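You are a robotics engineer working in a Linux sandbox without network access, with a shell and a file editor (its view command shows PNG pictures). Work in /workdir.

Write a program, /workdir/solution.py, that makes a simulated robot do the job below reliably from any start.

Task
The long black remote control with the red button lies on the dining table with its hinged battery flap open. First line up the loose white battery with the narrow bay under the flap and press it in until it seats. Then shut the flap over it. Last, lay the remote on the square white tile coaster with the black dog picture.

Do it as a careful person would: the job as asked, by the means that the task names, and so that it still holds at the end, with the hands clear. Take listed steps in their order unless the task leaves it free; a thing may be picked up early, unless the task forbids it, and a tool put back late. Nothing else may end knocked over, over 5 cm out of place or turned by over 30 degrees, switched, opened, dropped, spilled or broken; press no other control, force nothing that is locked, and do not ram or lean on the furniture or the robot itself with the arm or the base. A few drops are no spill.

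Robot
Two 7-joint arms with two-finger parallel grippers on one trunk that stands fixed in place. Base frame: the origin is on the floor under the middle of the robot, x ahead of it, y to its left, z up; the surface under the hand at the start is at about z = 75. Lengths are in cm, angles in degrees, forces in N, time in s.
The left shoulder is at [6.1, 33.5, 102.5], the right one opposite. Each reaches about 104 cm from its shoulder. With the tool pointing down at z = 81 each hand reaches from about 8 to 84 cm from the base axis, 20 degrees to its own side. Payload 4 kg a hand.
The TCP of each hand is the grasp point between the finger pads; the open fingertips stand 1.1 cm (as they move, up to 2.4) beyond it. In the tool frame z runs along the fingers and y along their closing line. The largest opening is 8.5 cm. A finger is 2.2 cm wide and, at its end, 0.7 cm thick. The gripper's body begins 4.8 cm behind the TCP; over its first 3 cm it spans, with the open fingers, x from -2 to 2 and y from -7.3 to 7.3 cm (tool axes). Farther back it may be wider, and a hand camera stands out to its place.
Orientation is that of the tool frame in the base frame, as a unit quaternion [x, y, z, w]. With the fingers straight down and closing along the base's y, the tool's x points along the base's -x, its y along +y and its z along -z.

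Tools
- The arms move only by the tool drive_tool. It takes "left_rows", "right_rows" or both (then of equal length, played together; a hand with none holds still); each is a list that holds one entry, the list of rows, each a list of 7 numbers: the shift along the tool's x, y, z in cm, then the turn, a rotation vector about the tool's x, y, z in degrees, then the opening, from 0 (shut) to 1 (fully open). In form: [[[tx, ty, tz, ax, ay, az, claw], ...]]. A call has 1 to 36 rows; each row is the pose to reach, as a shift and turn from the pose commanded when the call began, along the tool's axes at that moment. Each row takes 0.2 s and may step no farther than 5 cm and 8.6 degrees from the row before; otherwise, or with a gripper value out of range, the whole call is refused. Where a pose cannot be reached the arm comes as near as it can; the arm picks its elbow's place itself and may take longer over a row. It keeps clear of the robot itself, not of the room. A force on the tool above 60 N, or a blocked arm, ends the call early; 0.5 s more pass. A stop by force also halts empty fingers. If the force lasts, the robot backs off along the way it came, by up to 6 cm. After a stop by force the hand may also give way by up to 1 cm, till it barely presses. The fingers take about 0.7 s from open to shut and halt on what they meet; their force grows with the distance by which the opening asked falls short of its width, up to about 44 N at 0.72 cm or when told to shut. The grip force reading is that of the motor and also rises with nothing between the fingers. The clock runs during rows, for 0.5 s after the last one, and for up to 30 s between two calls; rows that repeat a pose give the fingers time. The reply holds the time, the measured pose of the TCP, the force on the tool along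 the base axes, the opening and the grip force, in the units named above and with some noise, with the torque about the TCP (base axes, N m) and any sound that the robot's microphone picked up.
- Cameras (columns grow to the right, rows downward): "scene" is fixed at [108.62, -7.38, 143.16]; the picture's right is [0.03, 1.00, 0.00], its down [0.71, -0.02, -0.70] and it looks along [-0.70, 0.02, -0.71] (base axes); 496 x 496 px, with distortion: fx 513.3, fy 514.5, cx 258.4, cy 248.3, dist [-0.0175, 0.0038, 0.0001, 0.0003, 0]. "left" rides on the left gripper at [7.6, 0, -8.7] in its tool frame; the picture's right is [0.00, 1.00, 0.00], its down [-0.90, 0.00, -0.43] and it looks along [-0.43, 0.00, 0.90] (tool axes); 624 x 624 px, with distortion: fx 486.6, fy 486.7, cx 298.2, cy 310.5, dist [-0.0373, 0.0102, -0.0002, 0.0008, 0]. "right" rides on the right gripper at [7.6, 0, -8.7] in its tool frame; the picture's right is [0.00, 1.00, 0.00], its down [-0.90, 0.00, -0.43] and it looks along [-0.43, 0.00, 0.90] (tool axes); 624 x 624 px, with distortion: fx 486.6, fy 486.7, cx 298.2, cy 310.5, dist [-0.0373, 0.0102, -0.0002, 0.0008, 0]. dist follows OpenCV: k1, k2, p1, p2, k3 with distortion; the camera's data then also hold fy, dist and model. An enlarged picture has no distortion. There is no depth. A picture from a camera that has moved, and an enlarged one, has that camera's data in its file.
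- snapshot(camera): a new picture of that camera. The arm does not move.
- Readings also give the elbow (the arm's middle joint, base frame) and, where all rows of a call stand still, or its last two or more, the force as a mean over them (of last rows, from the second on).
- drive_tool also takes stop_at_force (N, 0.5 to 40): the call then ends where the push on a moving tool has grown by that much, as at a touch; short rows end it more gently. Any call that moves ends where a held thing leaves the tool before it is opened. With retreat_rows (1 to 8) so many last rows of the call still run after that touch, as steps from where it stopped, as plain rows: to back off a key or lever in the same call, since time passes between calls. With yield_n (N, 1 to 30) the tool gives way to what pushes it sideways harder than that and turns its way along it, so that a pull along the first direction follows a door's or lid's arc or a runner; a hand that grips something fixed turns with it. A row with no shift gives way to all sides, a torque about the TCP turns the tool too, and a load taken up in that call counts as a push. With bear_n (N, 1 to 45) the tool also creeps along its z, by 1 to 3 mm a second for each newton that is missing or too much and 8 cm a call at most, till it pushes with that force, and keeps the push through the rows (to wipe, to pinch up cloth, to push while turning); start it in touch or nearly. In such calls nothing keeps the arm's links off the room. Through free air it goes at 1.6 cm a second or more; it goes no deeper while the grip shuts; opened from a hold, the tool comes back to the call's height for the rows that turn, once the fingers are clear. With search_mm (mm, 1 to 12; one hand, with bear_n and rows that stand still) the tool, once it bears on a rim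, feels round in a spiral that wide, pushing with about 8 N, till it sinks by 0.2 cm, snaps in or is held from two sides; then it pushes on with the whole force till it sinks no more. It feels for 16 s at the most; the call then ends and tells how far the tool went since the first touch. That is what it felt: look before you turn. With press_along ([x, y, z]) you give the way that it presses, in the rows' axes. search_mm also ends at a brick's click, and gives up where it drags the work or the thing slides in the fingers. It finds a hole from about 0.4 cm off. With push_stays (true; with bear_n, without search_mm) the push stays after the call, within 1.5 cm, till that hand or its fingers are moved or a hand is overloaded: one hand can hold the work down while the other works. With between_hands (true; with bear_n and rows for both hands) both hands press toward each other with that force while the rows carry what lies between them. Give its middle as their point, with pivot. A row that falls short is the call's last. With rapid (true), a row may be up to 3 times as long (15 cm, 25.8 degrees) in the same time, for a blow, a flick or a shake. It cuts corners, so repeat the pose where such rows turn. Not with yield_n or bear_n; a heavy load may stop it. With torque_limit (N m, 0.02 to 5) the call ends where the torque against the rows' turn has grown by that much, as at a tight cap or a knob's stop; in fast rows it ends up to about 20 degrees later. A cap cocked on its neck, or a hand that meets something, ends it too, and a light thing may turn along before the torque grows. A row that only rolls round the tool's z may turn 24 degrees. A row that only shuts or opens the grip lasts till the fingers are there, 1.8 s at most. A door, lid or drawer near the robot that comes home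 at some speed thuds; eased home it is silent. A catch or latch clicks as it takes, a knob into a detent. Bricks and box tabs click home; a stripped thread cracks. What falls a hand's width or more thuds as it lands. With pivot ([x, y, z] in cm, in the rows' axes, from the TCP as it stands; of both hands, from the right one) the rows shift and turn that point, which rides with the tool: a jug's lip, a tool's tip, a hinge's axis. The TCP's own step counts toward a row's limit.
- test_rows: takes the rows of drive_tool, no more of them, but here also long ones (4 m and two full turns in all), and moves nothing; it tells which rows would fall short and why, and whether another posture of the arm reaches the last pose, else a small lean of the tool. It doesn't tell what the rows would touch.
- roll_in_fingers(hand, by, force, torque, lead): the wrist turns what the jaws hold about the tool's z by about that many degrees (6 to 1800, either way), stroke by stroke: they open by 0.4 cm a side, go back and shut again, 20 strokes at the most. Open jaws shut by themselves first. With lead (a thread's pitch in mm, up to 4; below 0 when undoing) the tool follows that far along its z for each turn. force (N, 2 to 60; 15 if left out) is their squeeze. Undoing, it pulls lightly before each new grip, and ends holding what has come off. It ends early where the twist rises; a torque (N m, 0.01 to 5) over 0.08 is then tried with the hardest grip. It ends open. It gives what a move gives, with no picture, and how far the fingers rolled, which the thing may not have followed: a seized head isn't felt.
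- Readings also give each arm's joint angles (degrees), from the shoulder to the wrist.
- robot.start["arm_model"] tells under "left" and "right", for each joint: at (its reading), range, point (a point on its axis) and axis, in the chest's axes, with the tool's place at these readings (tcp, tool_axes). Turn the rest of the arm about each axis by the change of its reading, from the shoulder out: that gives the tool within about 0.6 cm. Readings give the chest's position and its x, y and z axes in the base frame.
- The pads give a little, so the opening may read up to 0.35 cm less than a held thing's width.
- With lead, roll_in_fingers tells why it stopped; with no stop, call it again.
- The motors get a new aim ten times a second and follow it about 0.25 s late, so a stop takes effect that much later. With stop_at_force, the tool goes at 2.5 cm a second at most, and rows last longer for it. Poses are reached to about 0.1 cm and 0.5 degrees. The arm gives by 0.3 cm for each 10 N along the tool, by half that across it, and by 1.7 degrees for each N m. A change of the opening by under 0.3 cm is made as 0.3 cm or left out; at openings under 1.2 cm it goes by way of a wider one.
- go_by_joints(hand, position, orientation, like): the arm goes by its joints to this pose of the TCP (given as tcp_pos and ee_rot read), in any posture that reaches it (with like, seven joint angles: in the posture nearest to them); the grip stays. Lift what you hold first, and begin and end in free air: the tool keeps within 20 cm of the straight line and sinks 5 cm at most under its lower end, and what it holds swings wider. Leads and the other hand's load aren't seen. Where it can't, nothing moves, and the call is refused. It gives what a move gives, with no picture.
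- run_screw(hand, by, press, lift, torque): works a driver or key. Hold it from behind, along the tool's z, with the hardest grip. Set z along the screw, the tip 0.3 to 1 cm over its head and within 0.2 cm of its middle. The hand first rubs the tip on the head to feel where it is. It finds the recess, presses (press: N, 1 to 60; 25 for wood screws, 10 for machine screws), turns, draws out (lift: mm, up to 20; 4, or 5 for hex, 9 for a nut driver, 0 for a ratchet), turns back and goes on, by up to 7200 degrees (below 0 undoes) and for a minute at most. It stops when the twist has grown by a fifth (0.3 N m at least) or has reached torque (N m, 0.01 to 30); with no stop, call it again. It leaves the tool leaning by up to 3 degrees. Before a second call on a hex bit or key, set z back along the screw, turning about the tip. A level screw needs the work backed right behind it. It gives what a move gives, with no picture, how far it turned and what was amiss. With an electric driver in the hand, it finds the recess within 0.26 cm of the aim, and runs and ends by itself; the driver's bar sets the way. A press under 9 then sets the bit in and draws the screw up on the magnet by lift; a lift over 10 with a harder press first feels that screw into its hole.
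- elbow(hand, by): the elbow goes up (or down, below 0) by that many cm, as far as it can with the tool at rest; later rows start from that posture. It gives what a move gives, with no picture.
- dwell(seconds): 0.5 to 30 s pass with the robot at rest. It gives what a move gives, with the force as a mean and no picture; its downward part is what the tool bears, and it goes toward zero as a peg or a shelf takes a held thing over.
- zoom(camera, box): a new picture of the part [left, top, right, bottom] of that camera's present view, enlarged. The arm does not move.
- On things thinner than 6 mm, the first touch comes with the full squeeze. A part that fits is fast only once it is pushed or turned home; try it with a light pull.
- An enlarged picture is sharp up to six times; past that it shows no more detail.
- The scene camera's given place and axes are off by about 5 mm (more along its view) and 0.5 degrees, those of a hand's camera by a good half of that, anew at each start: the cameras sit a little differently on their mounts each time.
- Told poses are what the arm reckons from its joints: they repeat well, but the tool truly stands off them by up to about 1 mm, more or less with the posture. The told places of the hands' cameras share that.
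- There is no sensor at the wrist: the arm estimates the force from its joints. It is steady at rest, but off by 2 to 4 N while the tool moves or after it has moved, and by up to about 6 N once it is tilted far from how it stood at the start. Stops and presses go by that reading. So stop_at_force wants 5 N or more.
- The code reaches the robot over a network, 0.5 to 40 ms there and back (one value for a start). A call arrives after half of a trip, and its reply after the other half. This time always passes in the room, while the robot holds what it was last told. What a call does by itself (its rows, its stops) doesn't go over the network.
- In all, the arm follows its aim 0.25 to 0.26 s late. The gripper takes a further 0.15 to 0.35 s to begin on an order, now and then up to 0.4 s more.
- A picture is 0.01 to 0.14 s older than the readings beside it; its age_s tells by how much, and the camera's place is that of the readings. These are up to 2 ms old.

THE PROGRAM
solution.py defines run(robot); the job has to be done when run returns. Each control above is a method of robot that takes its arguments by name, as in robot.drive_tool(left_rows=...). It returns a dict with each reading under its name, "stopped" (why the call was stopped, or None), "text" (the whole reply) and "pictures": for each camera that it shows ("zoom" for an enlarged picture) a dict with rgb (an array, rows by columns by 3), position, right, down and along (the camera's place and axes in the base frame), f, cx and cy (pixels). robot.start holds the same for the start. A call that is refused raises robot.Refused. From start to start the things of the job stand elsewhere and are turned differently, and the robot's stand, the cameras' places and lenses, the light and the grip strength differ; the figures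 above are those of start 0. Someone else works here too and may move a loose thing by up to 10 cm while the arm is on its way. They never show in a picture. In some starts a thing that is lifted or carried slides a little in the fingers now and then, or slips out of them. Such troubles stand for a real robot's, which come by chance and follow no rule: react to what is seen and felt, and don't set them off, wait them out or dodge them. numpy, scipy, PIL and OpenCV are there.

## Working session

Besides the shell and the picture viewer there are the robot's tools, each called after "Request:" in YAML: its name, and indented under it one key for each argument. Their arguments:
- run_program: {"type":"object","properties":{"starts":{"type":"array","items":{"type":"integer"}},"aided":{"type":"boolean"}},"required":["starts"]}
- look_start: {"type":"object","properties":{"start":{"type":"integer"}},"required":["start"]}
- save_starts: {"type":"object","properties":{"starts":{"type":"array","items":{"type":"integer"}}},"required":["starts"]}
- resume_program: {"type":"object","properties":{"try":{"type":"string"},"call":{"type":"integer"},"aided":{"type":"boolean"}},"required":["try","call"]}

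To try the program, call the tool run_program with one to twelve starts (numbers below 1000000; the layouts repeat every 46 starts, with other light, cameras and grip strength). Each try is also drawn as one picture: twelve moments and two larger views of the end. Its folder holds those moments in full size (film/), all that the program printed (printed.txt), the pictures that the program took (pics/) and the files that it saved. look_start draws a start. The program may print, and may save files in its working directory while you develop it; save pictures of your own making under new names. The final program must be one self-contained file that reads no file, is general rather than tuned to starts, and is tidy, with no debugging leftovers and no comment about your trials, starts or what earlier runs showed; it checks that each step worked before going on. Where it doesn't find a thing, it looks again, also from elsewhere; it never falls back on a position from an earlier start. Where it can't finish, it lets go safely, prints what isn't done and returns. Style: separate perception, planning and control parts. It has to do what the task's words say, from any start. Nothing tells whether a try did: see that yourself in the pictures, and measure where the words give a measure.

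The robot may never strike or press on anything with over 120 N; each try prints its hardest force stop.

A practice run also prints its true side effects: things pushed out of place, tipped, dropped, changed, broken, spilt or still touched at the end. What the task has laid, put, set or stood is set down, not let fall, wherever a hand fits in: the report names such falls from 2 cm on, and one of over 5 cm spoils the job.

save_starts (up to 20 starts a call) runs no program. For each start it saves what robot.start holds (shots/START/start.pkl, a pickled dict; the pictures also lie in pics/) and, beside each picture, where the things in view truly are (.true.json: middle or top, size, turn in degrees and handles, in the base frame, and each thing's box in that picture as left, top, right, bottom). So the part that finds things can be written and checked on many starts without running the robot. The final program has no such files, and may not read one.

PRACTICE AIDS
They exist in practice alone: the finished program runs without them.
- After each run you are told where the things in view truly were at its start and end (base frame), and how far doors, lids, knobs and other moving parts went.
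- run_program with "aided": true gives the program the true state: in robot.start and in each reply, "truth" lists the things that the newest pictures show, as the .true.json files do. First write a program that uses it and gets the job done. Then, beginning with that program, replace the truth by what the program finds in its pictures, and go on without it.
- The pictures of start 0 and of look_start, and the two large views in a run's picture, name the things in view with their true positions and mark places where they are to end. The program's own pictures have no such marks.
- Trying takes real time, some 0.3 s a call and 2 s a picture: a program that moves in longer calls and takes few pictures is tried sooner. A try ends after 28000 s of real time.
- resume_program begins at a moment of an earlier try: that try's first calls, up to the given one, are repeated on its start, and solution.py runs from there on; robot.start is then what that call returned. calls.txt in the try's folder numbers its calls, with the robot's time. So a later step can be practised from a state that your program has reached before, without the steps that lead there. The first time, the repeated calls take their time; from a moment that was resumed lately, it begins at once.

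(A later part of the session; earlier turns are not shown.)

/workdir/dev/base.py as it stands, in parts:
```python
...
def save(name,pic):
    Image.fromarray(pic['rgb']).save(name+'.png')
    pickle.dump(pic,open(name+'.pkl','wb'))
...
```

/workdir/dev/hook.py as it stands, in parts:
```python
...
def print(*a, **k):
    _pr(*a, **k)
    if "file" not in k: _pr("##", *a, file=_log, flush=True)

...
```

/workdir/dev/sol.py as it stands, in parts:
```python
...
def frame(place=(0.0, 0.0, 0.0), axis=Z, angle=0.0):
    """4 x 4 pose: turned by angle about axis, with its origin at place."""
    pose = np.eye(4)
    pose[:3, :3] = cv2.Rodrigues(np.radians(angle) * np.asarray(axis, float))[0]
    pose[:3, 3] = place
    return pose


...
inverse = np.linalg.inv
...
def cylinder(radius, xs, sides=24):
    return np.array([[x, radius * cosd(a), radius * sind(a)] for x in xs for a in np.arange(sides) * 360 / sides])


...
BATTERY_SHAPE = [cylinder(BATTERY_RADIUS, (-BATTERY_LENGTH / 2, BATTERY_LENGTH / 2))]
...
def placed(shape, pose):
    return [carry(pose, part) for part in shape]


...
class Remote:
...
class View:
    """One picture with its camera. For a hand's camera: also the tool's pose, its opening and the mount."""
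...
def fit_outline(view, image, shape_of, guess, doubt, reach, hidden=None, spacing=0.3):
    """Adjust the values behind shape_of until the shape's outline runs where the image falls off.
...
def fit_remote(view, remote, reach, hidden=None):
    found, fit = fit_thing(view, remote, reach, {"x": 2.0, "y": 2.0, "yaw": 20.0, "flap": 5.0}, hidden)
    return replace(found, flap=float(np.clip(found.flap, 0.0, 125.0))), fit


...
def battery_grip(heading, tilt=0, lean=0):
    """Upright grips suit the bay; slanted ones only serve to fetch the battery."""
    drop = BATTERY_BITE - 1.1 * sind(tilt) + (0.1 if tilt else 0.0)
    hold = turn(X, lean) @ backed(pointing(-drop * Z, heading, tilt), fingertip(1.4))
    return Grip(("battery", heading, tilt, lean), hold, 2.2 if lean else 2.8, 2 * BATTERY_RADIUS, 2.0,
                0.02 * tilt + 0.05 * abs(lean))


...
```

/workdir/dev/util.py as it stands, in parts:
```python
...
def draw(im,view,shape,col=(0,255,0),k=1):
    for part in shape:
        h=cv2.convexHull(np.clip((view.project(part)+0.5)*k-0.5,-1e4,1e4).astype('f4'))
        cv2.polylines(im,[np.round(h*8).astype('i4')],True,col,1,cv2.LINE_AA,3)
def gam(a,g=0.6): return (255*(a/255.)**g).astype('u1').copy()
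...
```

View /workdir/runs/014_start9/film.png

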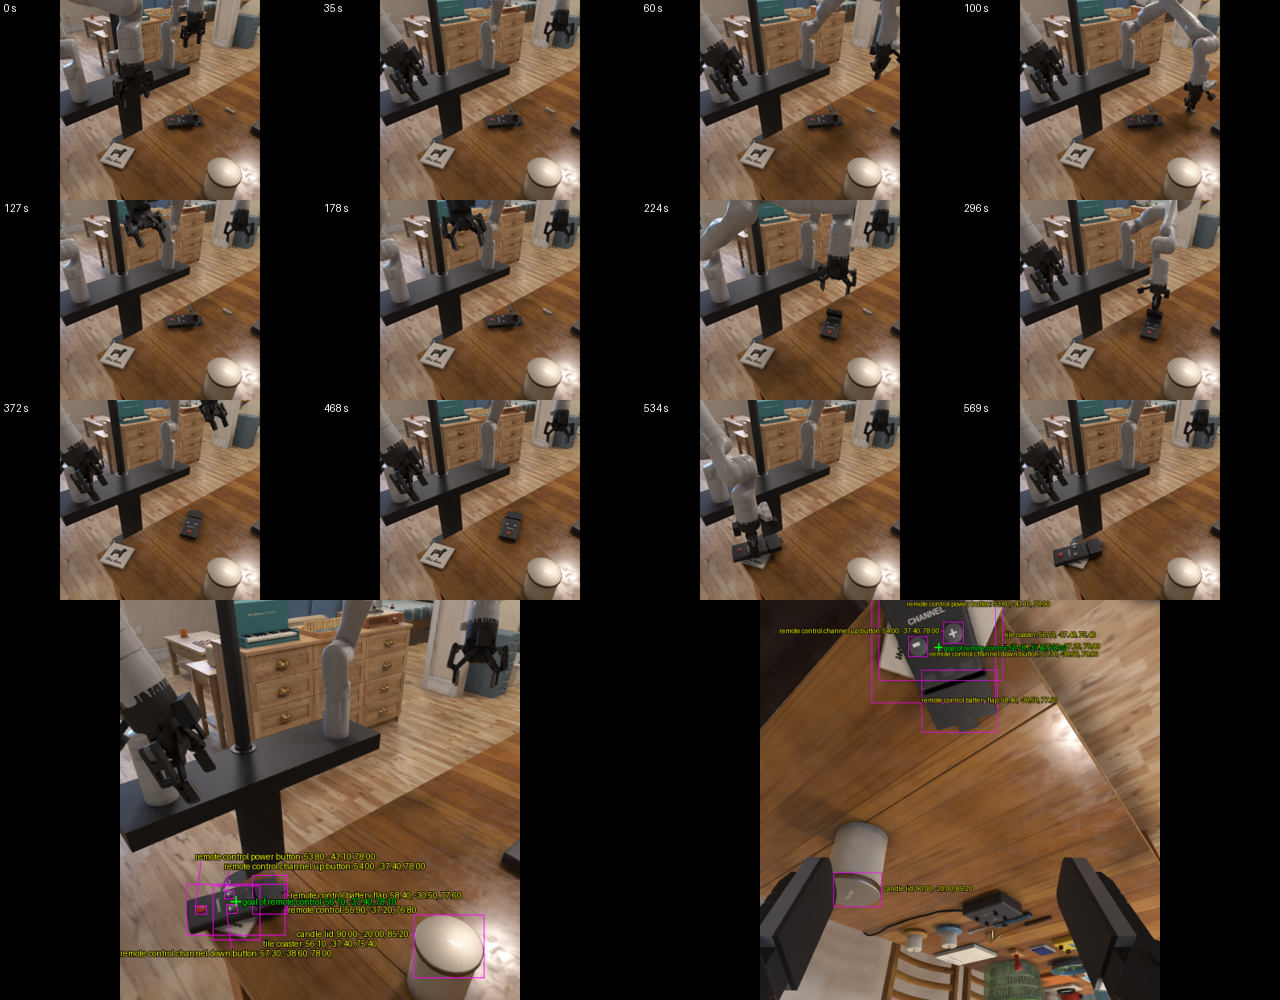

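```bash
cd /workdir && cat > dev/lg.py <<'E'
import sys,re
# compact log viewer: python3 dev/lg.py run_dir [t0 t1]
f=sys.argv[1]; t0=float(sys.argv[2]) if len(sys.argv)>2 else 0; t1=float(sys.argv[3]) if len(sys.argv)>3 else 1e9
t=0; last=None
for l in open(f+'/log.txt'):
    l=l.rstrip()
    m=re.match(r'\s+t=([\d.]+)',l)
    if m:
        t=float(m.group(1))
        tip=float(re.search(r'tip=(-?[\d.]+)',l).group(1))
        if tip>12 and "['" not in l and '["' not in l: continue
        l=re.sub(r' j=\[[^\]]*\]','',l); l=re.sub(r' g=[\d.]+','',l); l=l.replace("{} ",'').replace("'stop_at_force': ",'sf').replace('the force on the tool changed by as much as was asked; the command','FORCE')
        l=re.sub(r'FORCE.*?True"','FORCE"',l); l=re.sub(r'err=\[([^\]]*)\]',lambda m:'e=%.2f'%sum(float(x)**2 for x in m.group(1).split())**.5,l)
        l=l[:200]
    elif l.startswith('  look'):
        tr=re.sub(r' \[[^\[]*\]$','',l[l.index('{'):]) if '{' in l else ''
        tr=re.sub(r"[' ()]",'',tr)
        if tr==last or tr=='{}': continue
        last=tr; l=' '.join(l.split()[:3])+' '+tr
    if t0<=t<=t1: print(l[:230])
E
python3 dev/lg.py runs/014_start9 267
```

```text
  t=267.6 l n=9 {sf6} p=[67.54, 17.99, 77.38] e=0.58 0.0 F=[0.8, -0.4, 2.3] gap=2.79 tip=0.02 ["stopped in row 7 (left hand): FORCEed pose now lies on the row's line, as far along as the tool got"]
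  t=268.7 l n=3 p=[67.55, 18.0, 77.82] e=0.04 0.4 F=[-0.3, 0.7, 1.5] gap=2.79 tip=0.46
  t=270.2 l n=2 p=[67.54, 18.0, 77.81] e=0.01 0.0 F=[0.1, 0.9, 1.3] gap=1.4 tip=0.38
  t=275.6 l n=24 p=[62.96, 11.32, 80.9] e=0.08 0.3 F=[-1.8, -1.0, 1.7] gap=1.4 tip=3.32
  t=280.5 l n=22 p=[58.6, 4.68, 80.96] e=0.07 0.3 F=[-0.5, -2.3, 1.7] gap=1.4 tip=3.27
look 44 left {ontrol:[63.1,-3.1,76.0],-150.0,0,yflap:118.1,oaster:[56.1,-37.4,75.4],30.0,0,attery:[58.9,4.2,78.9],31.0,5}
    battery_in_hand [0.24 0.   1.66] pitch -5.7 m0.89 s0.47
    refind_remote 44 R[63.12, -3.04, 210.72, 118.96, 0.0] m0.81 s0.37
  t=282.4 l n=4 {sf8} p=[59.64, 2.92, 79.71] e=0.05 0.2 F=[-0.6, -1.2, 0.9] gap=1.4 tip=1.96
look 45 left {ontrol:[63.1,-3.1,76.0],-150.0,0,yflap:118.1,oaster:[56.1,-37.4,75.4],30.0,0,attery:[60.1,2.6,77.7],32.0,8}
    battery_in_hand [0.13 0.   1.89] pitch -3.4 m0.98 s0.47
    refind_remote 45 R[63.12, -3.04, 210.61, 116.9, 0.0] m0.80 s0.43
  t=283.6 l n=3 {sf8} p=[59.73, 2.73, 79.47] e=0.04 0.2 F=[-0.2, -0.5, 1.0] gap=1.4 tip=1.74
  t=285.1 l n=13 {sf6} p=[59.74, 2.72, 79.16] e=1.29 0.3 F=[-0.2, -0.1, 2.6] gap=1.4 tip=1.43 ["stopped in row 5 (left hand): FORCEed pose now lies on the row's line, as far along as the tool got"]
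  t=286.2 l n=3 p=[59.72, 2.75, 79.96] e=0.04 0.4 F=[0.3, -0.4, 0.3] gap=1.4 tip=2.23
look 46 left {ontrol:[63.1,-3.1,76.0],-150.0,0,yflap:118.1,oaster:[56.1,-37.4,75.4],30.0,0,attery:[60.1,2.4,77.9],32.0,6}
    battery_in_hand [0.13 0.   1.85] pitch -3.3 m0.98 s0.47
    refind_remote 46 R[63.12, -3.04, 210.56, 116.88, 0.0] m0.81 s0.47
  t=287.4 l n=3 {sf8} p=[59.71, 2.7, 79.4] e=0.04 0.2 F=[0.2, -0.1, 1.4] gap=1.4 tip=1.68
  t=289.0 l n=13 {sf6} p=[59.78, 2.67, 79.14] e=1.34 0.2 F=[-0.8, 1.6, 2.1] gap=1.4 tip=1.41 ["stopped in row 5 (left hand): FORCEed pose now lies on the row's line, as far along as the tool got"]
  t=290.1 l n=3 p=[59.71, 2.7, 79.96] e=0.08 0.0 F=[-1.6, 0.3, 1.0] gap=1.4 tip=2.23
look 47 left {ontrol:[63.1,-3.1,76.0],-150.0,0,yflap:118.1,oaster:[56.1,-37.4,75.4],30.0,0,attery:[60.1,2.3,77.9],32.0,7}
    battery_in_hand [0.1  0.   1.88] pitch -2.4 m0.98 s0.48
    refind_remote 47 R[63.19, -3.08, 210.47, 116.85, 0.0] m0.80 s0.47
  t=291.3 l n=3 {sf8} p=[59.6, 2.55, 79.44] e=0.04 0.2 F=[1.6, -0.9, 1.6] gap=1.4 tip=1.72
  t=293.4 l n=13 {sf6} p=[59.67, 2.57, 78.69] e=0.85 0.0 F=[-1.1, -0.1, 3.0] gap=1.4 tip=0.97 ["stopped in row 8 (left hand): FORCEed pose now lies on the row's line, as far along as the tool got"]
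  t=295.5 l n=8 {'bear_n': 18} p=[59.75, 2.51, 78.08] e=0.62 0.5 F=[-2.3, 2.2, 16.8] gap=1.4 tip=0.36 ['heard: snap']
  t=297.3 l n=2 p=[59.79, 2.46, 78.15] e=0.09 0.2 F=[-1.5, 0.8, 3.8] gap=1.95 tip=0.38
  t=299.4 l n=8 p=[59.15, 3.18, 79.91] e=1.14 0.3 F=[0.3, -0.9, 4.3] gap=2.01 tip=2.14
  t=301.3 l n=7 p=[58.09, 4.36, 85.69] e=0.09 0.0 F=[1.2, -0.1, 2.4] gap=2.01 tip=7.92
look 48 left {ontrol:[62.8,-2.9,76.0],-150.0,0,yflap:125.0,oaster:[56.1,-37.4,75.4],30.0,0,attery:[59.6,2.5,76.1],31.0,5}
look 49 left {ontrol:[62.8,-2.9,76.0],-150.0,0,yflap:125.0,oaster:[56.1,-37.4,75.4],30.0,0}
look 50 right {ontrol:[62.8,-2.9,76.0],-150.0,0,yflap:125.0,oaster:[56.1,-37.4,75.4],30.0,0,attery:[59.6,2.5,76.1],31.0,5}
look 51 right {ontrol:[62.8,-2.9,76.0],-150.0,0,yflap:125.0,oaster:[56.1,-37.4,75.4],30.0,0}
    read_scene R[62.89, -2.97, 210.38, 122.94, 0.0] None C[56.16, -37.5, 29.84] views [48, 49, 50, 51, 52]
PLAN right ('press', 90) 90 [[63.9, -4.7, 88.2], [63.9, -4.7, 83.2], [60.4, 1.3, 83.4], [59.3, 3.1, 79.7], [59.6, 2.6, 79.2], [59.6, 2.6, 87.4]]
  t=337.4 r n=18 p=[59.86, 2.64, 87.57] e=0.28 0.5 F=[2.4, -0.9, 0.5] gap=0.0 tip=10.15
look 53 right {ontrol:[62.8,-2.9,76.0],-150.0,0,yflap:125.0,oaster:[56.1,-37.4,75.4],30.0,0,attery:[59.6,2.5,76.1],31.0,5}
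    refind_remote 53 R[62.81, -2.86, 209.89, 122.78, 0.0] m0.93 s0.63
    battery_in_bay 53 B[59.66, 2.51, 210.78, 0.67] m0.97 s1.00
## Shutting the flap with the right hand.
  t=339.8 r n=9 p=[63.8, -4.55, 87.58] e=0.05 0.2 F=[0.5, -0.4, -0.1] gap=0.0 tip=10.16
  t=345.1 r n=24 {sf15} p=[61.42, -0.52, 83.83] e=0.09 0.2 F=[1.8, -3.2, -2.0] gap=0.0 tip=6.41
  t=350.2 r n=23 {sf15} p=[59.28, 3.14, 80.33] e=0.08 0.3 F=[1.2, -1.1, -0.7] gap=0.0 tip=2.90
  t=352.8 r n=11 {sf6} p=[59.34, 3.22, 79.61] e=0.49 0.2 F=[2.8, 0.3, 0.8] gap=0.0 tip=2.18 ['heard: click', "stopped in row 10 (right hand): FORCEed pose now lies on the row's line, as far along as t
  t=354.7 r n=7 p=[59.32, 3.18, 85.62] e=0.05 0.0 F=[1.0, -1.6, -1.1] gap=0.0 tip=8.19
look 54 right {ontrol:[62.9,-2.9,76.0],-150.0,0,yflap:-0.0,oaster:[56.1,-37.4,75.4],30.0,0,attery:[59.7,2.5,76.1],31.0,5}
look 55 right {ontrol:[62.9,-2.9,76.0],-150.0,0,yflap:-0.0,oaster:[56.1,-37.4,75.4],30.0,0}
look 56 left {ontrol:[62.9,-2.9,76.0],-150.0,0,yflap:-0.0,oaster:[56.1,-37.4,75.4],30.0,0,attery:[59.7,2.5,76.1],31.0,5}
look 57 left {ontrol:[62.9,-2.9,76.0],-150.0,0,yflap:-0.0,oaster:[56.1,-37.4,75.4],30.0,0}
    read_scene R[62.9, -2.87, 210.22, 0.0, 0.0] None C[56.0, -37.13, 29.87] views [54, 55, 56, 57, 58]
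## Laying the remote control on the coaster with the right hand.
PLAN right ('body', 1.0, 90, 0) R[56.0, -37.13, 210.0, 0.0, 0.8] [[63.4, -3.7, 76.9], [63.4, -3.7, 80.2], [60.0, -20.9, 80.2], [56.5, -38.0, 80.2], [56.5, -38.0, 77.7]]
  t=386.4 r n=18 p=[63.52, -3.76, 85.95] e=0.12 0.1 F=[1.7, 0.6, -1.1] gap=8.49 tip=9.84
look 59 right {ontrol:[62.9,-2.9,76.0],-150.0,0,yflap:-0.0,oaster:[56.1,-37.4,75.4],30.0,0,attery:[59.7,2.5,76.1],31.0,5}
    refind_remote 59 R[62.86, -2.79, 209.94, -2.19, 0.0] m0.82 s1.00
  t=388.4 r n=7 p=[63.33, -3.64, 80.92] e=0.04 0.2 F=[1.4, -0.5, -1.4] gap=8.49 tip=4.81
    refind_remote 60 R[62.85, -2.81, 210.02, -1.64, 0.0] m0.61 s1.00
  t=391.6 r n=13 {sf8} p=[63.31, -3.62, 76.87] e=0.09 0.3 F=[1.7, -1.5, 1.6] gap=8.49 tip=0.76
  t=393.4 r n=2 p=[63.31, -3.63, 76.89] e=0.02 0.5 F=[1.4, -2.3, 0.8] gap=7.19 tip=0.31
  t=395.6 r n=24 p=[62.7, -7.24, 80.24] e=18.56 0.4 F=[1.3, -0.6, -0.7] gap=0.0 tip=2.81 ['stopped in row 7 (right hand): the held thing left the tool; the commanded pose is now the measured one']
## Trouble: the thing slipped out of the fingers.
  t=398.9 r n=14 {sf15} p=[62.72, -7.25, 86.26] e=0.02 0.0 F=[0.8, -1.5, -1.0] gap=0.0 tip=8.83
look 61 right {ontrol:[63.2,-3.8,76.0],-149.0,0,yflap:-0.0,oaster:[56.1,-37.4,75.4],30.0,0,attery:[59.9,1.6,76.1],32.0,7}
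look 62 right {ontrol:[63.2,-3.8,76.0],-149.0,0,yflap:-0.0,oaster:[56.1,-37.4,75.4],30.0,0}
look 63 left {ontrol:[63.2,-3.8,76.0],-149.0,0,yflap:-0.0,oaster:[56.1,-37.4,75.4],30.0,0,attery:[59.9,1.6,76.1],32.0,7}
look 64 left {ontrol:[63.2,-3.8,76.0],-149.0,0,yflap:-0.0,oaster:[56.1,-37.4,75.4],30.0,0}
    read_scene R[63.18, -3.78, 211.01, 0.0, 0.0] None C[56.01, -37.12, 29.89] views [61, 62, 63, 64, 65]
## Laying the remote control on the coaster with the right hand.
PLAN right ('body', 3.0, 90, 0) R[56.01, -37.12, 210.0, 0.0, 0.8] [[64.7, -6.4, 76.9], [64.7, -6.4, 80.2], [61.1, -23.0, 80.2], [57.5, -39.7, 80.2], [57.5, -39.7, 77.7]]
  t=431.1 r n=18 p=[64.76, -6.42, 85.83] e=0.12 0.3 F=[1.2, -0.6, -2.1] gap=8.49 tip=9.71
look 66 right {ontrol:[63.2,-3.8,76.0],-149.0,0,yflap:-0.0,oaster:[56.1,-37.4,75.4],30.0,0,attery:[59.9,1.6,76.1],32.0,7}
    refind_remote 66 R[63.1, -3.6, 210.78, -3.35, 0.0] m0.74 s1.00
  t=433.0 r n=7 p=[64.56, -6.12, 80.99] e=0.12 0.4 F=[0.7, 0.5, -0.2] gap=8.49 tip=4.86
    refind_remote 67 R[63.05, -3.59, 210.65, -1.89, 0.0] m0.86 s0.81
  t=436.2 r n=13 {sf8} p=[64.62, -6.18, 76.89] e=0.05 0.4 F=[1.2, -0.8, 0.4] gap=8.49 tip=0.78
  t=438.2 r n=2 p=[64.62, -6.18, 76.92] e=0.03 0.1 F=[1.5, -1.0, 0.4] gap=7.19 tip=0.34
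  t=439.8 r n=24 p=[64.44, -7.51, 80.15] e=20.43 0.7 F=[2.2, -0.8, -0.1] gap=0.0 tip=2.73 ['stopped in row 5 (right hand): the held thing left the tool; the commanded pose is now the measured one']
## Trouble: the thing slipped out of the fingers.
  t=443.1 r n=14 {sf15} p=[64.51, -7.53, 86.1] e=0.08 0.0 F=[2.5, 0.0, -2.3] gap=0.0 tip=8.68
look 68 right {ontrol:[63.3,-3.9,76.0],-149.0,0,yflap:-0.0,oaster:[56.1,-37.4,75.4],30.0,0,attery:[60.0,1.5,76.1],32.0,7}
look 69 right {ontrol:[63.3,-3.9,76.0],-149.0,0,yflap:-0.0,oaster:[56.1,-37.4,75.4],30.0,0}
look 70 left {ontrol:[63.3,-3.9,76.0],-149.0,0,yflap:-0.0,oaster:[56.1,-37.4,75.4],30.0,0,attery:[60.0,1.5,76.1],32.0,7}
look 71 left {ontrol:[63.3,-3.9,76.0],-149.0,0,yflap:-0.0,oaster:[56.1,-37.4,75.4],30.0,0}
    read_scene R[63.32, -3.88, 211.22, 0.19, 0.0] None C[56.05, -37.11, 29.88] views [68, 69, 70, 71, 72]
## Laying the remote control on the coaster with the right hand.
PLAN right ('body', -2.3, 90, 0) R[56.05, -37.11, 210.0, 0.19, 0.8] [[62.1, -1.9, 76.9], [62.1, -1.9, 80.2], [58.5, -18.5, 80.2], [54.9, -35.1, 80.2], [54.9, -35.1, 77.7]]
  t=474.8 r n=18 p=[61.97, -1.83, 85.93] e=0.17 0.3 F=[2.9, -2.1, -3.0] gap=8.53 tip=9.81
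look 73 right {ontrol:[63.3,-3.9,76.0],-149.0,0,yflap:-0.0,oaster:[56.1,-37.4,75.4],30.0,0,attery:[60.0,1.5,76.1],32.0,7}
    refind_remote 73 R[63.27, -3.84, 211.04, -2.22, 0.0] m0.63 s0.79
  t=476.8 r n=7 p=[62.08, -1.88, 80.93] e=0.01 0.1 F=[4.2, -0.7, -0.9] gap=8.53 tip=4.82
    refind_remote 74 R[63.26, -3.73, 211.33, -3.0, 0.0] m0.55 s0.76
## Trouble: the remote control is not where it was.
  t=480.1 r n=14 {sf15} p=[62.11, -1.92, 86.95] e=0.07 0.2 F=[1.1, -1.0, -1.2] gap=8.53 tip=10.83
look 76 right {ontrol:[63.3,-3.9,76.0],-149.0,0,yflap:-0.0,oaster:[56.1,-37.4,75.4],30.0,0}
look 77 left {ontrol:[63.3,-3.9,76.0],-149.0,0,yflap:-0.0,oaster:[56.1,-37.4,75.4],30.0,0,attery:[60.0,1.5,76.1],32.0,7}
look 78 left {ontrol:[63.3,-3.9,76.0],-149.0,0,yflap:-0.0,oaster:[56.1,-37.4,75.4],30.0,0}
    read_scene R[63.32, -3.87, 211.22, 0.0, 0.0] None C[56.03, -37.13, 29.91] views [75, 76, 77, 78, 79]
## Laying the remote control on the coaster with the right hand.
PLAN right ('body', 1.0, -90, 0) R[56.03, -37.13, 160.0, 0.0, 0.8] [[63.8, -4.7, 76.9], [63.8, -4.7, 80.2], [59.8, -21.4, 80.2], [55.7, -38.1, 80.2], [55.7, -38.1, 77.7]]
  t=518.5 r n=23 p=[63.86, -4.72, 85.88] e=0.05 0.4 F=[1.7, -0.2, -2.8] gap=8.53 tip=9.75
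look 80 right {ontrol:[63.3,-3.9,76.0],-149.0,0,yflap:-0.0,oaster:[56.1,-37.4,75.4],30.0,0,attery:[60.0,1.5,76.1],32.0,7}
    refind_remote 80 R[63.28, -3.87, 210.94, -4.11, 0.0] m0.94 s0.91
  t=520.5 r n=7 p=[63.78, -4.69, 80.98] e=0.07 0.4 F=[1.0, 0.2, 0.3] gap=8.53 tip=4.85
    refind_remote 81 R[63.27, -3.79, 211.03, -2.82, 0.0] m0.82 s0.77
  t=523.7 r n=13 {sf8} p=[63.8, -4.7, 76.9] e=0.06 0.3 F=[1.5, -0.3, -1.7] gap=8.53 tip=0.79
  t=525.5 r n=2 p=[63.81, -4.7, 76.93] e=0.03 0.0 F=[2.0, -0.2, -1.2] gap=7.19 tip=0.35
  t=530.8 r n=24 p=[58.58, -25.75, 80.25] e=0.14 0.2 F=[1.6, -0.3, -2.7] gap=7.19 tip=3.66
  t=533.9 r n=13 p=[55.64, -38.06, 80.22] e=0.05 0.1 F=[1.2, -0.3, -2.7] gap=7.19 tip=3.64
  t=538.5 r n=24 {sf9} p=[55.78, -38.06, 77.73] e=0.82 0.2 F=[0.6, -1.5, 0.9] gap=7.19 tip=1.15 ["stopped in row 20 (right hand): FORCEed pose now lies on the row's line, as far along as the tool got"
  t=539.8 r n=2 p=[55.62, -38.08, 77.75] e=0.16 0.0 F=[1.2, -1.3, -0.6] gap=8.53 tip=1.64
  t=542.1 r n=9 p=[55.64, -38.07, 80.76] e=0.02 0.0 F=[2.1, -1.1, -2.7] gap=8.53 tip=4.65
  t=544.0 r n=7 p=[55.67, -38.07, 86.73] e=0.05 0.1 F=[2.6, -0.6, -1.2] gap=8.53 tip=10.62
look 82 right {ontrol:[55.9,-37.2,76.8],160.0,0,yflap:-0.0,oaster:[56.1,-37.4,75.4],30.0,0,attery:[58.0,-31.2,76.9],-19.0,7}
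    read_scene R[55.56, -37.44, 158.86, 0.77, 0.8] None C[56.13, -37.49, 30.08] views [82, 83, 84, 85, 86]
## Done: the battery is seated, the flap is shut and the remote control lies on the coaster.
cpu 44
```

```bash
cd /workdir && cat >> dev/util.py <<'E'
def vload(run,n):
    p,t,g,m=pickle.load(open(f'runs/{run}/v{n:03d}.pkl','rb')); return View(p,t,g,m)
def sheet(ims,cols,out,size=None):
    if size: ims=[cv2.resize(i,(size,size),interpolation=cv2.INTER_AREA) for i in ims]
    while len(ims)%cols: ims.append(np.zeros_like(ims[0]))
    Image.fromarray(np.vstack([np.hstack(ims[k:k+cols]) for k in range(0,len(ims),cols)])).save(out)
E
cat > dev/t1.py <<'E'
from util import *
ims=[]
for n,r in [(29,Remote(59.11,-3.44,146.48,117.2)),(36,Remote(59.05,-3.43,146.18,117)),(74,Remote(63.27,-3.84,211.04,0)),(45,Remote(63.12,-3.04,210.6,117))]:
    v=vload('014_start9',n); f,fit=fit_remote(v,r,1.0); im=gam(v.rgb,0.5); draw(im,v,f.shape); ims.append(im); print(f,fit.match,fit.seen)
sheet(ims,2,'pics/a.png')
E
python3 dev/t1.py
```

```text
Remote(x=59.129097535951935, y=-3.386786975875591, yaw=146.37093493260096, flap=113.8011966902501, base=0.0) 0.5266213258117197 0.7261904761904762
Remote(x=59.08635932218062, y=-3.4509394180864064, yaw=146.26696623259645, flap=116.5646630984266, base=0.0) 0.6495936542899162 0.7469879518072289
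Remote(x=63.26303350828959, y=-3.7264174948361224, yaw=211.32784805260926, flap=0.0, base=0.0) 0.5501118017955178 0.7588235294117647
Remote(x=63.11501876658832, y=-3.043394867565398, yaw=210.60667210415244, flap=116.89062563511014, base=0.0) 0.7702503836129906 0.4540229885057471
```

View /workdir/pics/a.png

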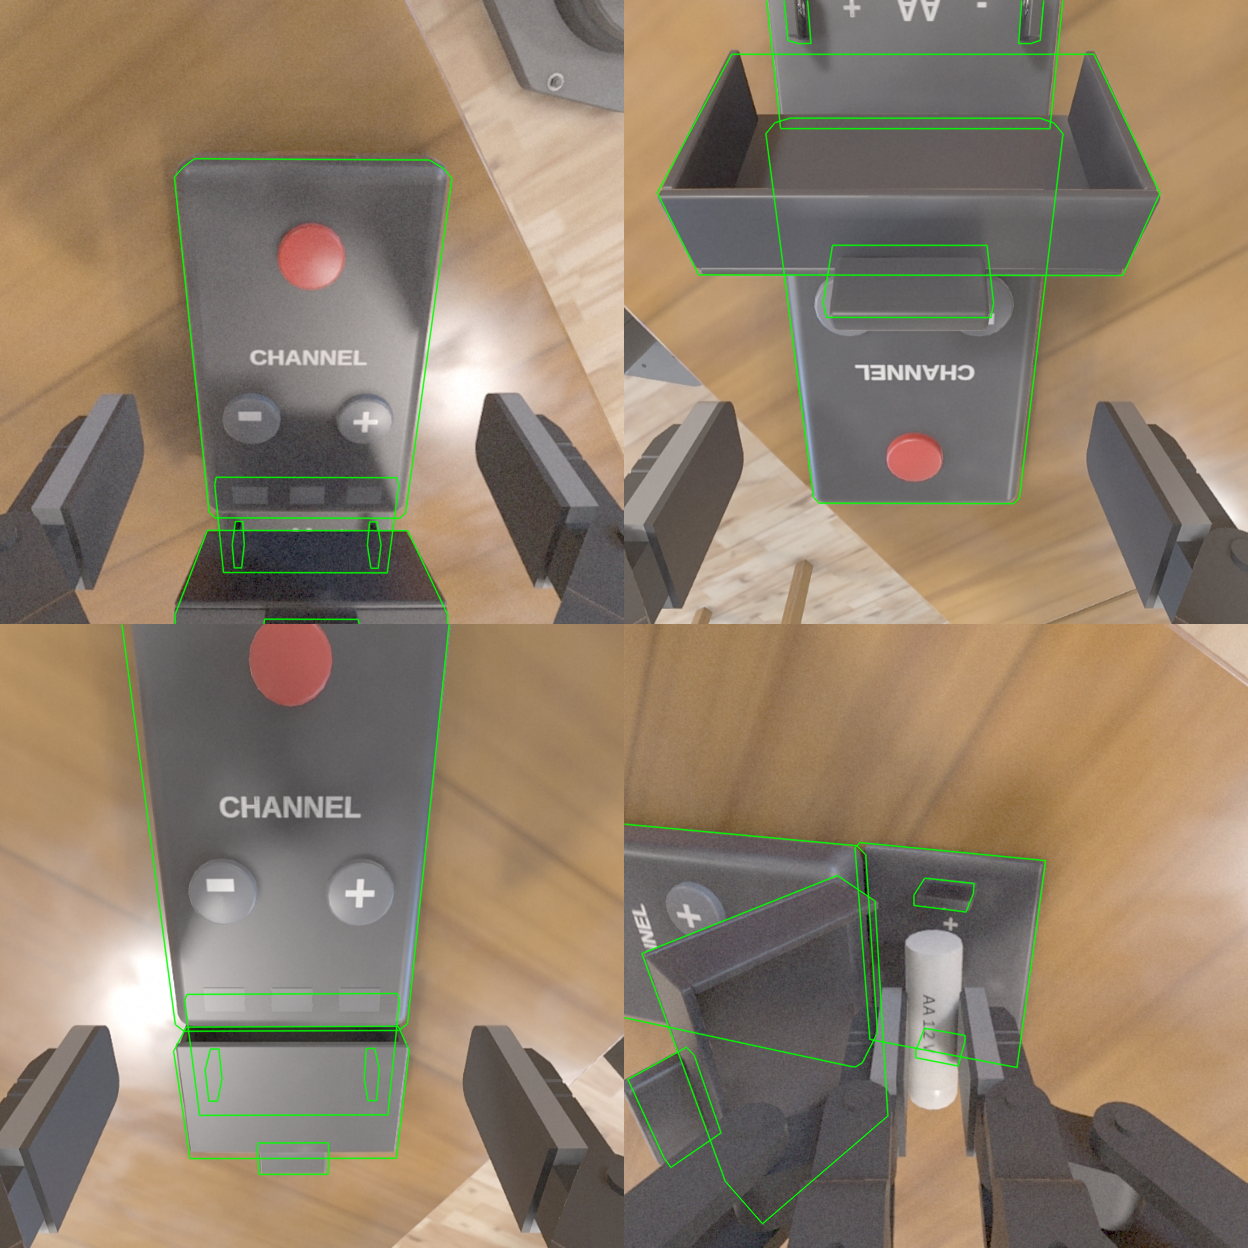

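```bash
cd /workdir && cat > dev/t1.py <<'E'
from util import *
import sol
g0=inverse(battery_grip(0).hold); print(g0.round(2))
def inhand(view,grasp,img,doubt,R=0.7,L=4.9):
    def pose_of(values):
        return frame((values[0], 0.0, values[1])) @ grasp @ frame(axis=inverse(grasp)[:3, 1], angle=values[2])
    fit=fit_outline(view,img,lambda values: placed([cylinder(R,(-L/2,L/2))], view.tool @ pose_of(values)),(0,0,0),doubt,0.7,spacing=0.08)
    return fit.values.round(2),round(fit.match,2),pose_of(fit.values)
ims=[]
for n in (44,45,46,47):
    v=vload('014_start9',n)
    lin=cv2.GaussianBlur(v.rgb[...,2].astype('f4'),(0,0),0.9)/60
    for nm,img in (('log',v.whiteness),('lin',lin)):
        for R,L in ((0.7,4.9),(0.72,4.9),(0.72,4.83),(0.7,4.8)):
            print(n,nm,R,L,*inhand(v,g0,img,(0.8,0.25,6),R,L)[:2], *inhand(v,g0,img,(0.8,0.01,0.1),R,L)[:2])
    if n in(44,45):
        k=4; im=cv2.resize(gam(v.rgb,0.7),None,fx=k,fy=k,interpolation=cv2.INTER_CUBIC); draw(im,v,placed(BATTERY_SHAPE,v.tool@g0),k=k); ims.append(im[280*k:520*k,240*k:380*k])
sheet(ims,2,'pics/a.png')
E
python3 dev/t1.py
```

```text
[[ 1.    0.    0.    0.  ]
 [-0.   -1.    0.    0.  ]
 [-0.   -0.   -1.    2.12]
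 [ 0.    0.    0.    1.  ]]
44 log 0.7 4.9 [ 0.24 -0.45  5.59] 0.86 [-0.03  0.    0.01] 0.57
44 log 0.72 4.9 [ 0.2  -0.4   5.91] 0.98 [-0.03  0.    0.04] 0.69
44 log 0.72 4.83 [ 0.25 -0.45  5.23] 0.98 [-0.02 -0.   -0.02] 0.71
44 log 0.7 4.8 [ 0.28 -0.49  4.24] 0.89 [ 0.   -0.01 -0.04] 0.58
44 lin 0.7 4.9 [-0.03 -0.01  1.19] 0.93 [-0.04  0.    0.04] 0.96
44 lin 0.72 4.9 [-0.13  0.15 -0.07] 0.96 [-0.04  0.01  0.05] 0.98
44 lin 0.72 4.83 [-0.08  0.1  -1.1 ] 0.95 [-0.02  0.    0.01] 0.95
44 lin 0.7 4.8 [ 0.02 -0.05 -0.64] 0.98 [-0.01 -0.01 -0.04] 0.98
45 log 0.7 4.9 [ 0.09 -0.16  2.51] 0.98 [0.   0.   0.02] 0.98
45 log 0.72 4.9 [-0.01  0.01  1.27] 0.98 [-0.    0.01  0.04] 0.98
45 log 0.72 4.83 [ 0.03 -0.03  0.17] 0.98 [ 0.01 -0.   -0.01] 0.98
45 log 0.7 4.8 [ 0.15 -0.21  1.04] 0.98 [ 0.03 -0.01 -0.04] 0.98
45 lin 0.7 4.9 [ 0.02 -0.04  1.87] 0.98 [-0.01  0.01  0.05] 0.98
45 lin 0.72 4.9 [-0.08  0.11  0.68] 0.98 [-0.02  0.01  0.05] 0.98
45 lin 0.72 4.83 [-0.04  0.08 -0.54] 0.98 [0.01 0.   0.02] 0.98
45 lin 0.7 4.8 [ 0.08 -0.11  0.41] 0.98 [ 0.02 -0.   -0.03] 0.96
46 log 0.7 4.9 [ 0.11 -0.23  2.76] 0.95 [-0.03 -0.   -0.  ] 0.88
46 log 0.72 4.9 [ 0.02 -0.08  1.87] 0.98 [-0.03  0.    0.03] 0.98
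46 log 0.72 4.83 [ 0.06 -0.12  0.75] 0.98 [-0.01 -0.   -0.03] 0.98
46 log 0.7 4.8 [ 0.17 -0.3   1.58] 0.98 [ 0.01 -0.01 -0.04] 0.88
46 lin 0.7 4.9 [ 0.04 -0.13  2.36] 0.98 [-0.03  0.    0.03] 0.98
46 lin 0.72 4.9 [-0.05  0.01  1.37] 0.98 [-0.04  0.01  0.05] 0.98
46 lin 0.72 4.83 [-0.01 -0.02  0.21] 0.98 [-0.02 -0.   -0.  ] 0.98
46 lin 0.7 4.8 [ 0.11 -0.2   1.09] 0.95 [-0.01 -0.01 -0.04] 0.96
47 log 0.7 4.9 [ 0.07 -0.19  1.68] 0.98 [-0.04 -0.   -0.02] 0.98
47 log 0.72 4.9 [-0.02 -0.04  0.62] 0.98 [-0.05  0.    0.  ] 0.98
47 log 0.72 4.83 [ 0.03 -0.09 -0.36] 0.98 [-0.03 -0.01 -0.04] 0.98
47 log 0.7 4.8 [ 0.13 -0.25  0.25] 0.98 [ 0.   -0.01 -0.04] 0.98
47 lin 0.7 4.9 [ 0.   -0.09  1.19] 0.98 [-0.05 -0.    0.  ] 0.98
47 lin 0.72 4.9 [-0.1   0.07 -0.06] 0.98 [-0.05  0.    0.03] 0.98
47 lin 0.72 4.83 [-0.04  0.02 -0.98] 0.98 [-0.04 -0.   -0.02] 0.98
47 lin 0.7 4.8 [ 0.06 -0.14 -0.38] 0.96 [-0.01 -0.01 -0.04] 0.96
```

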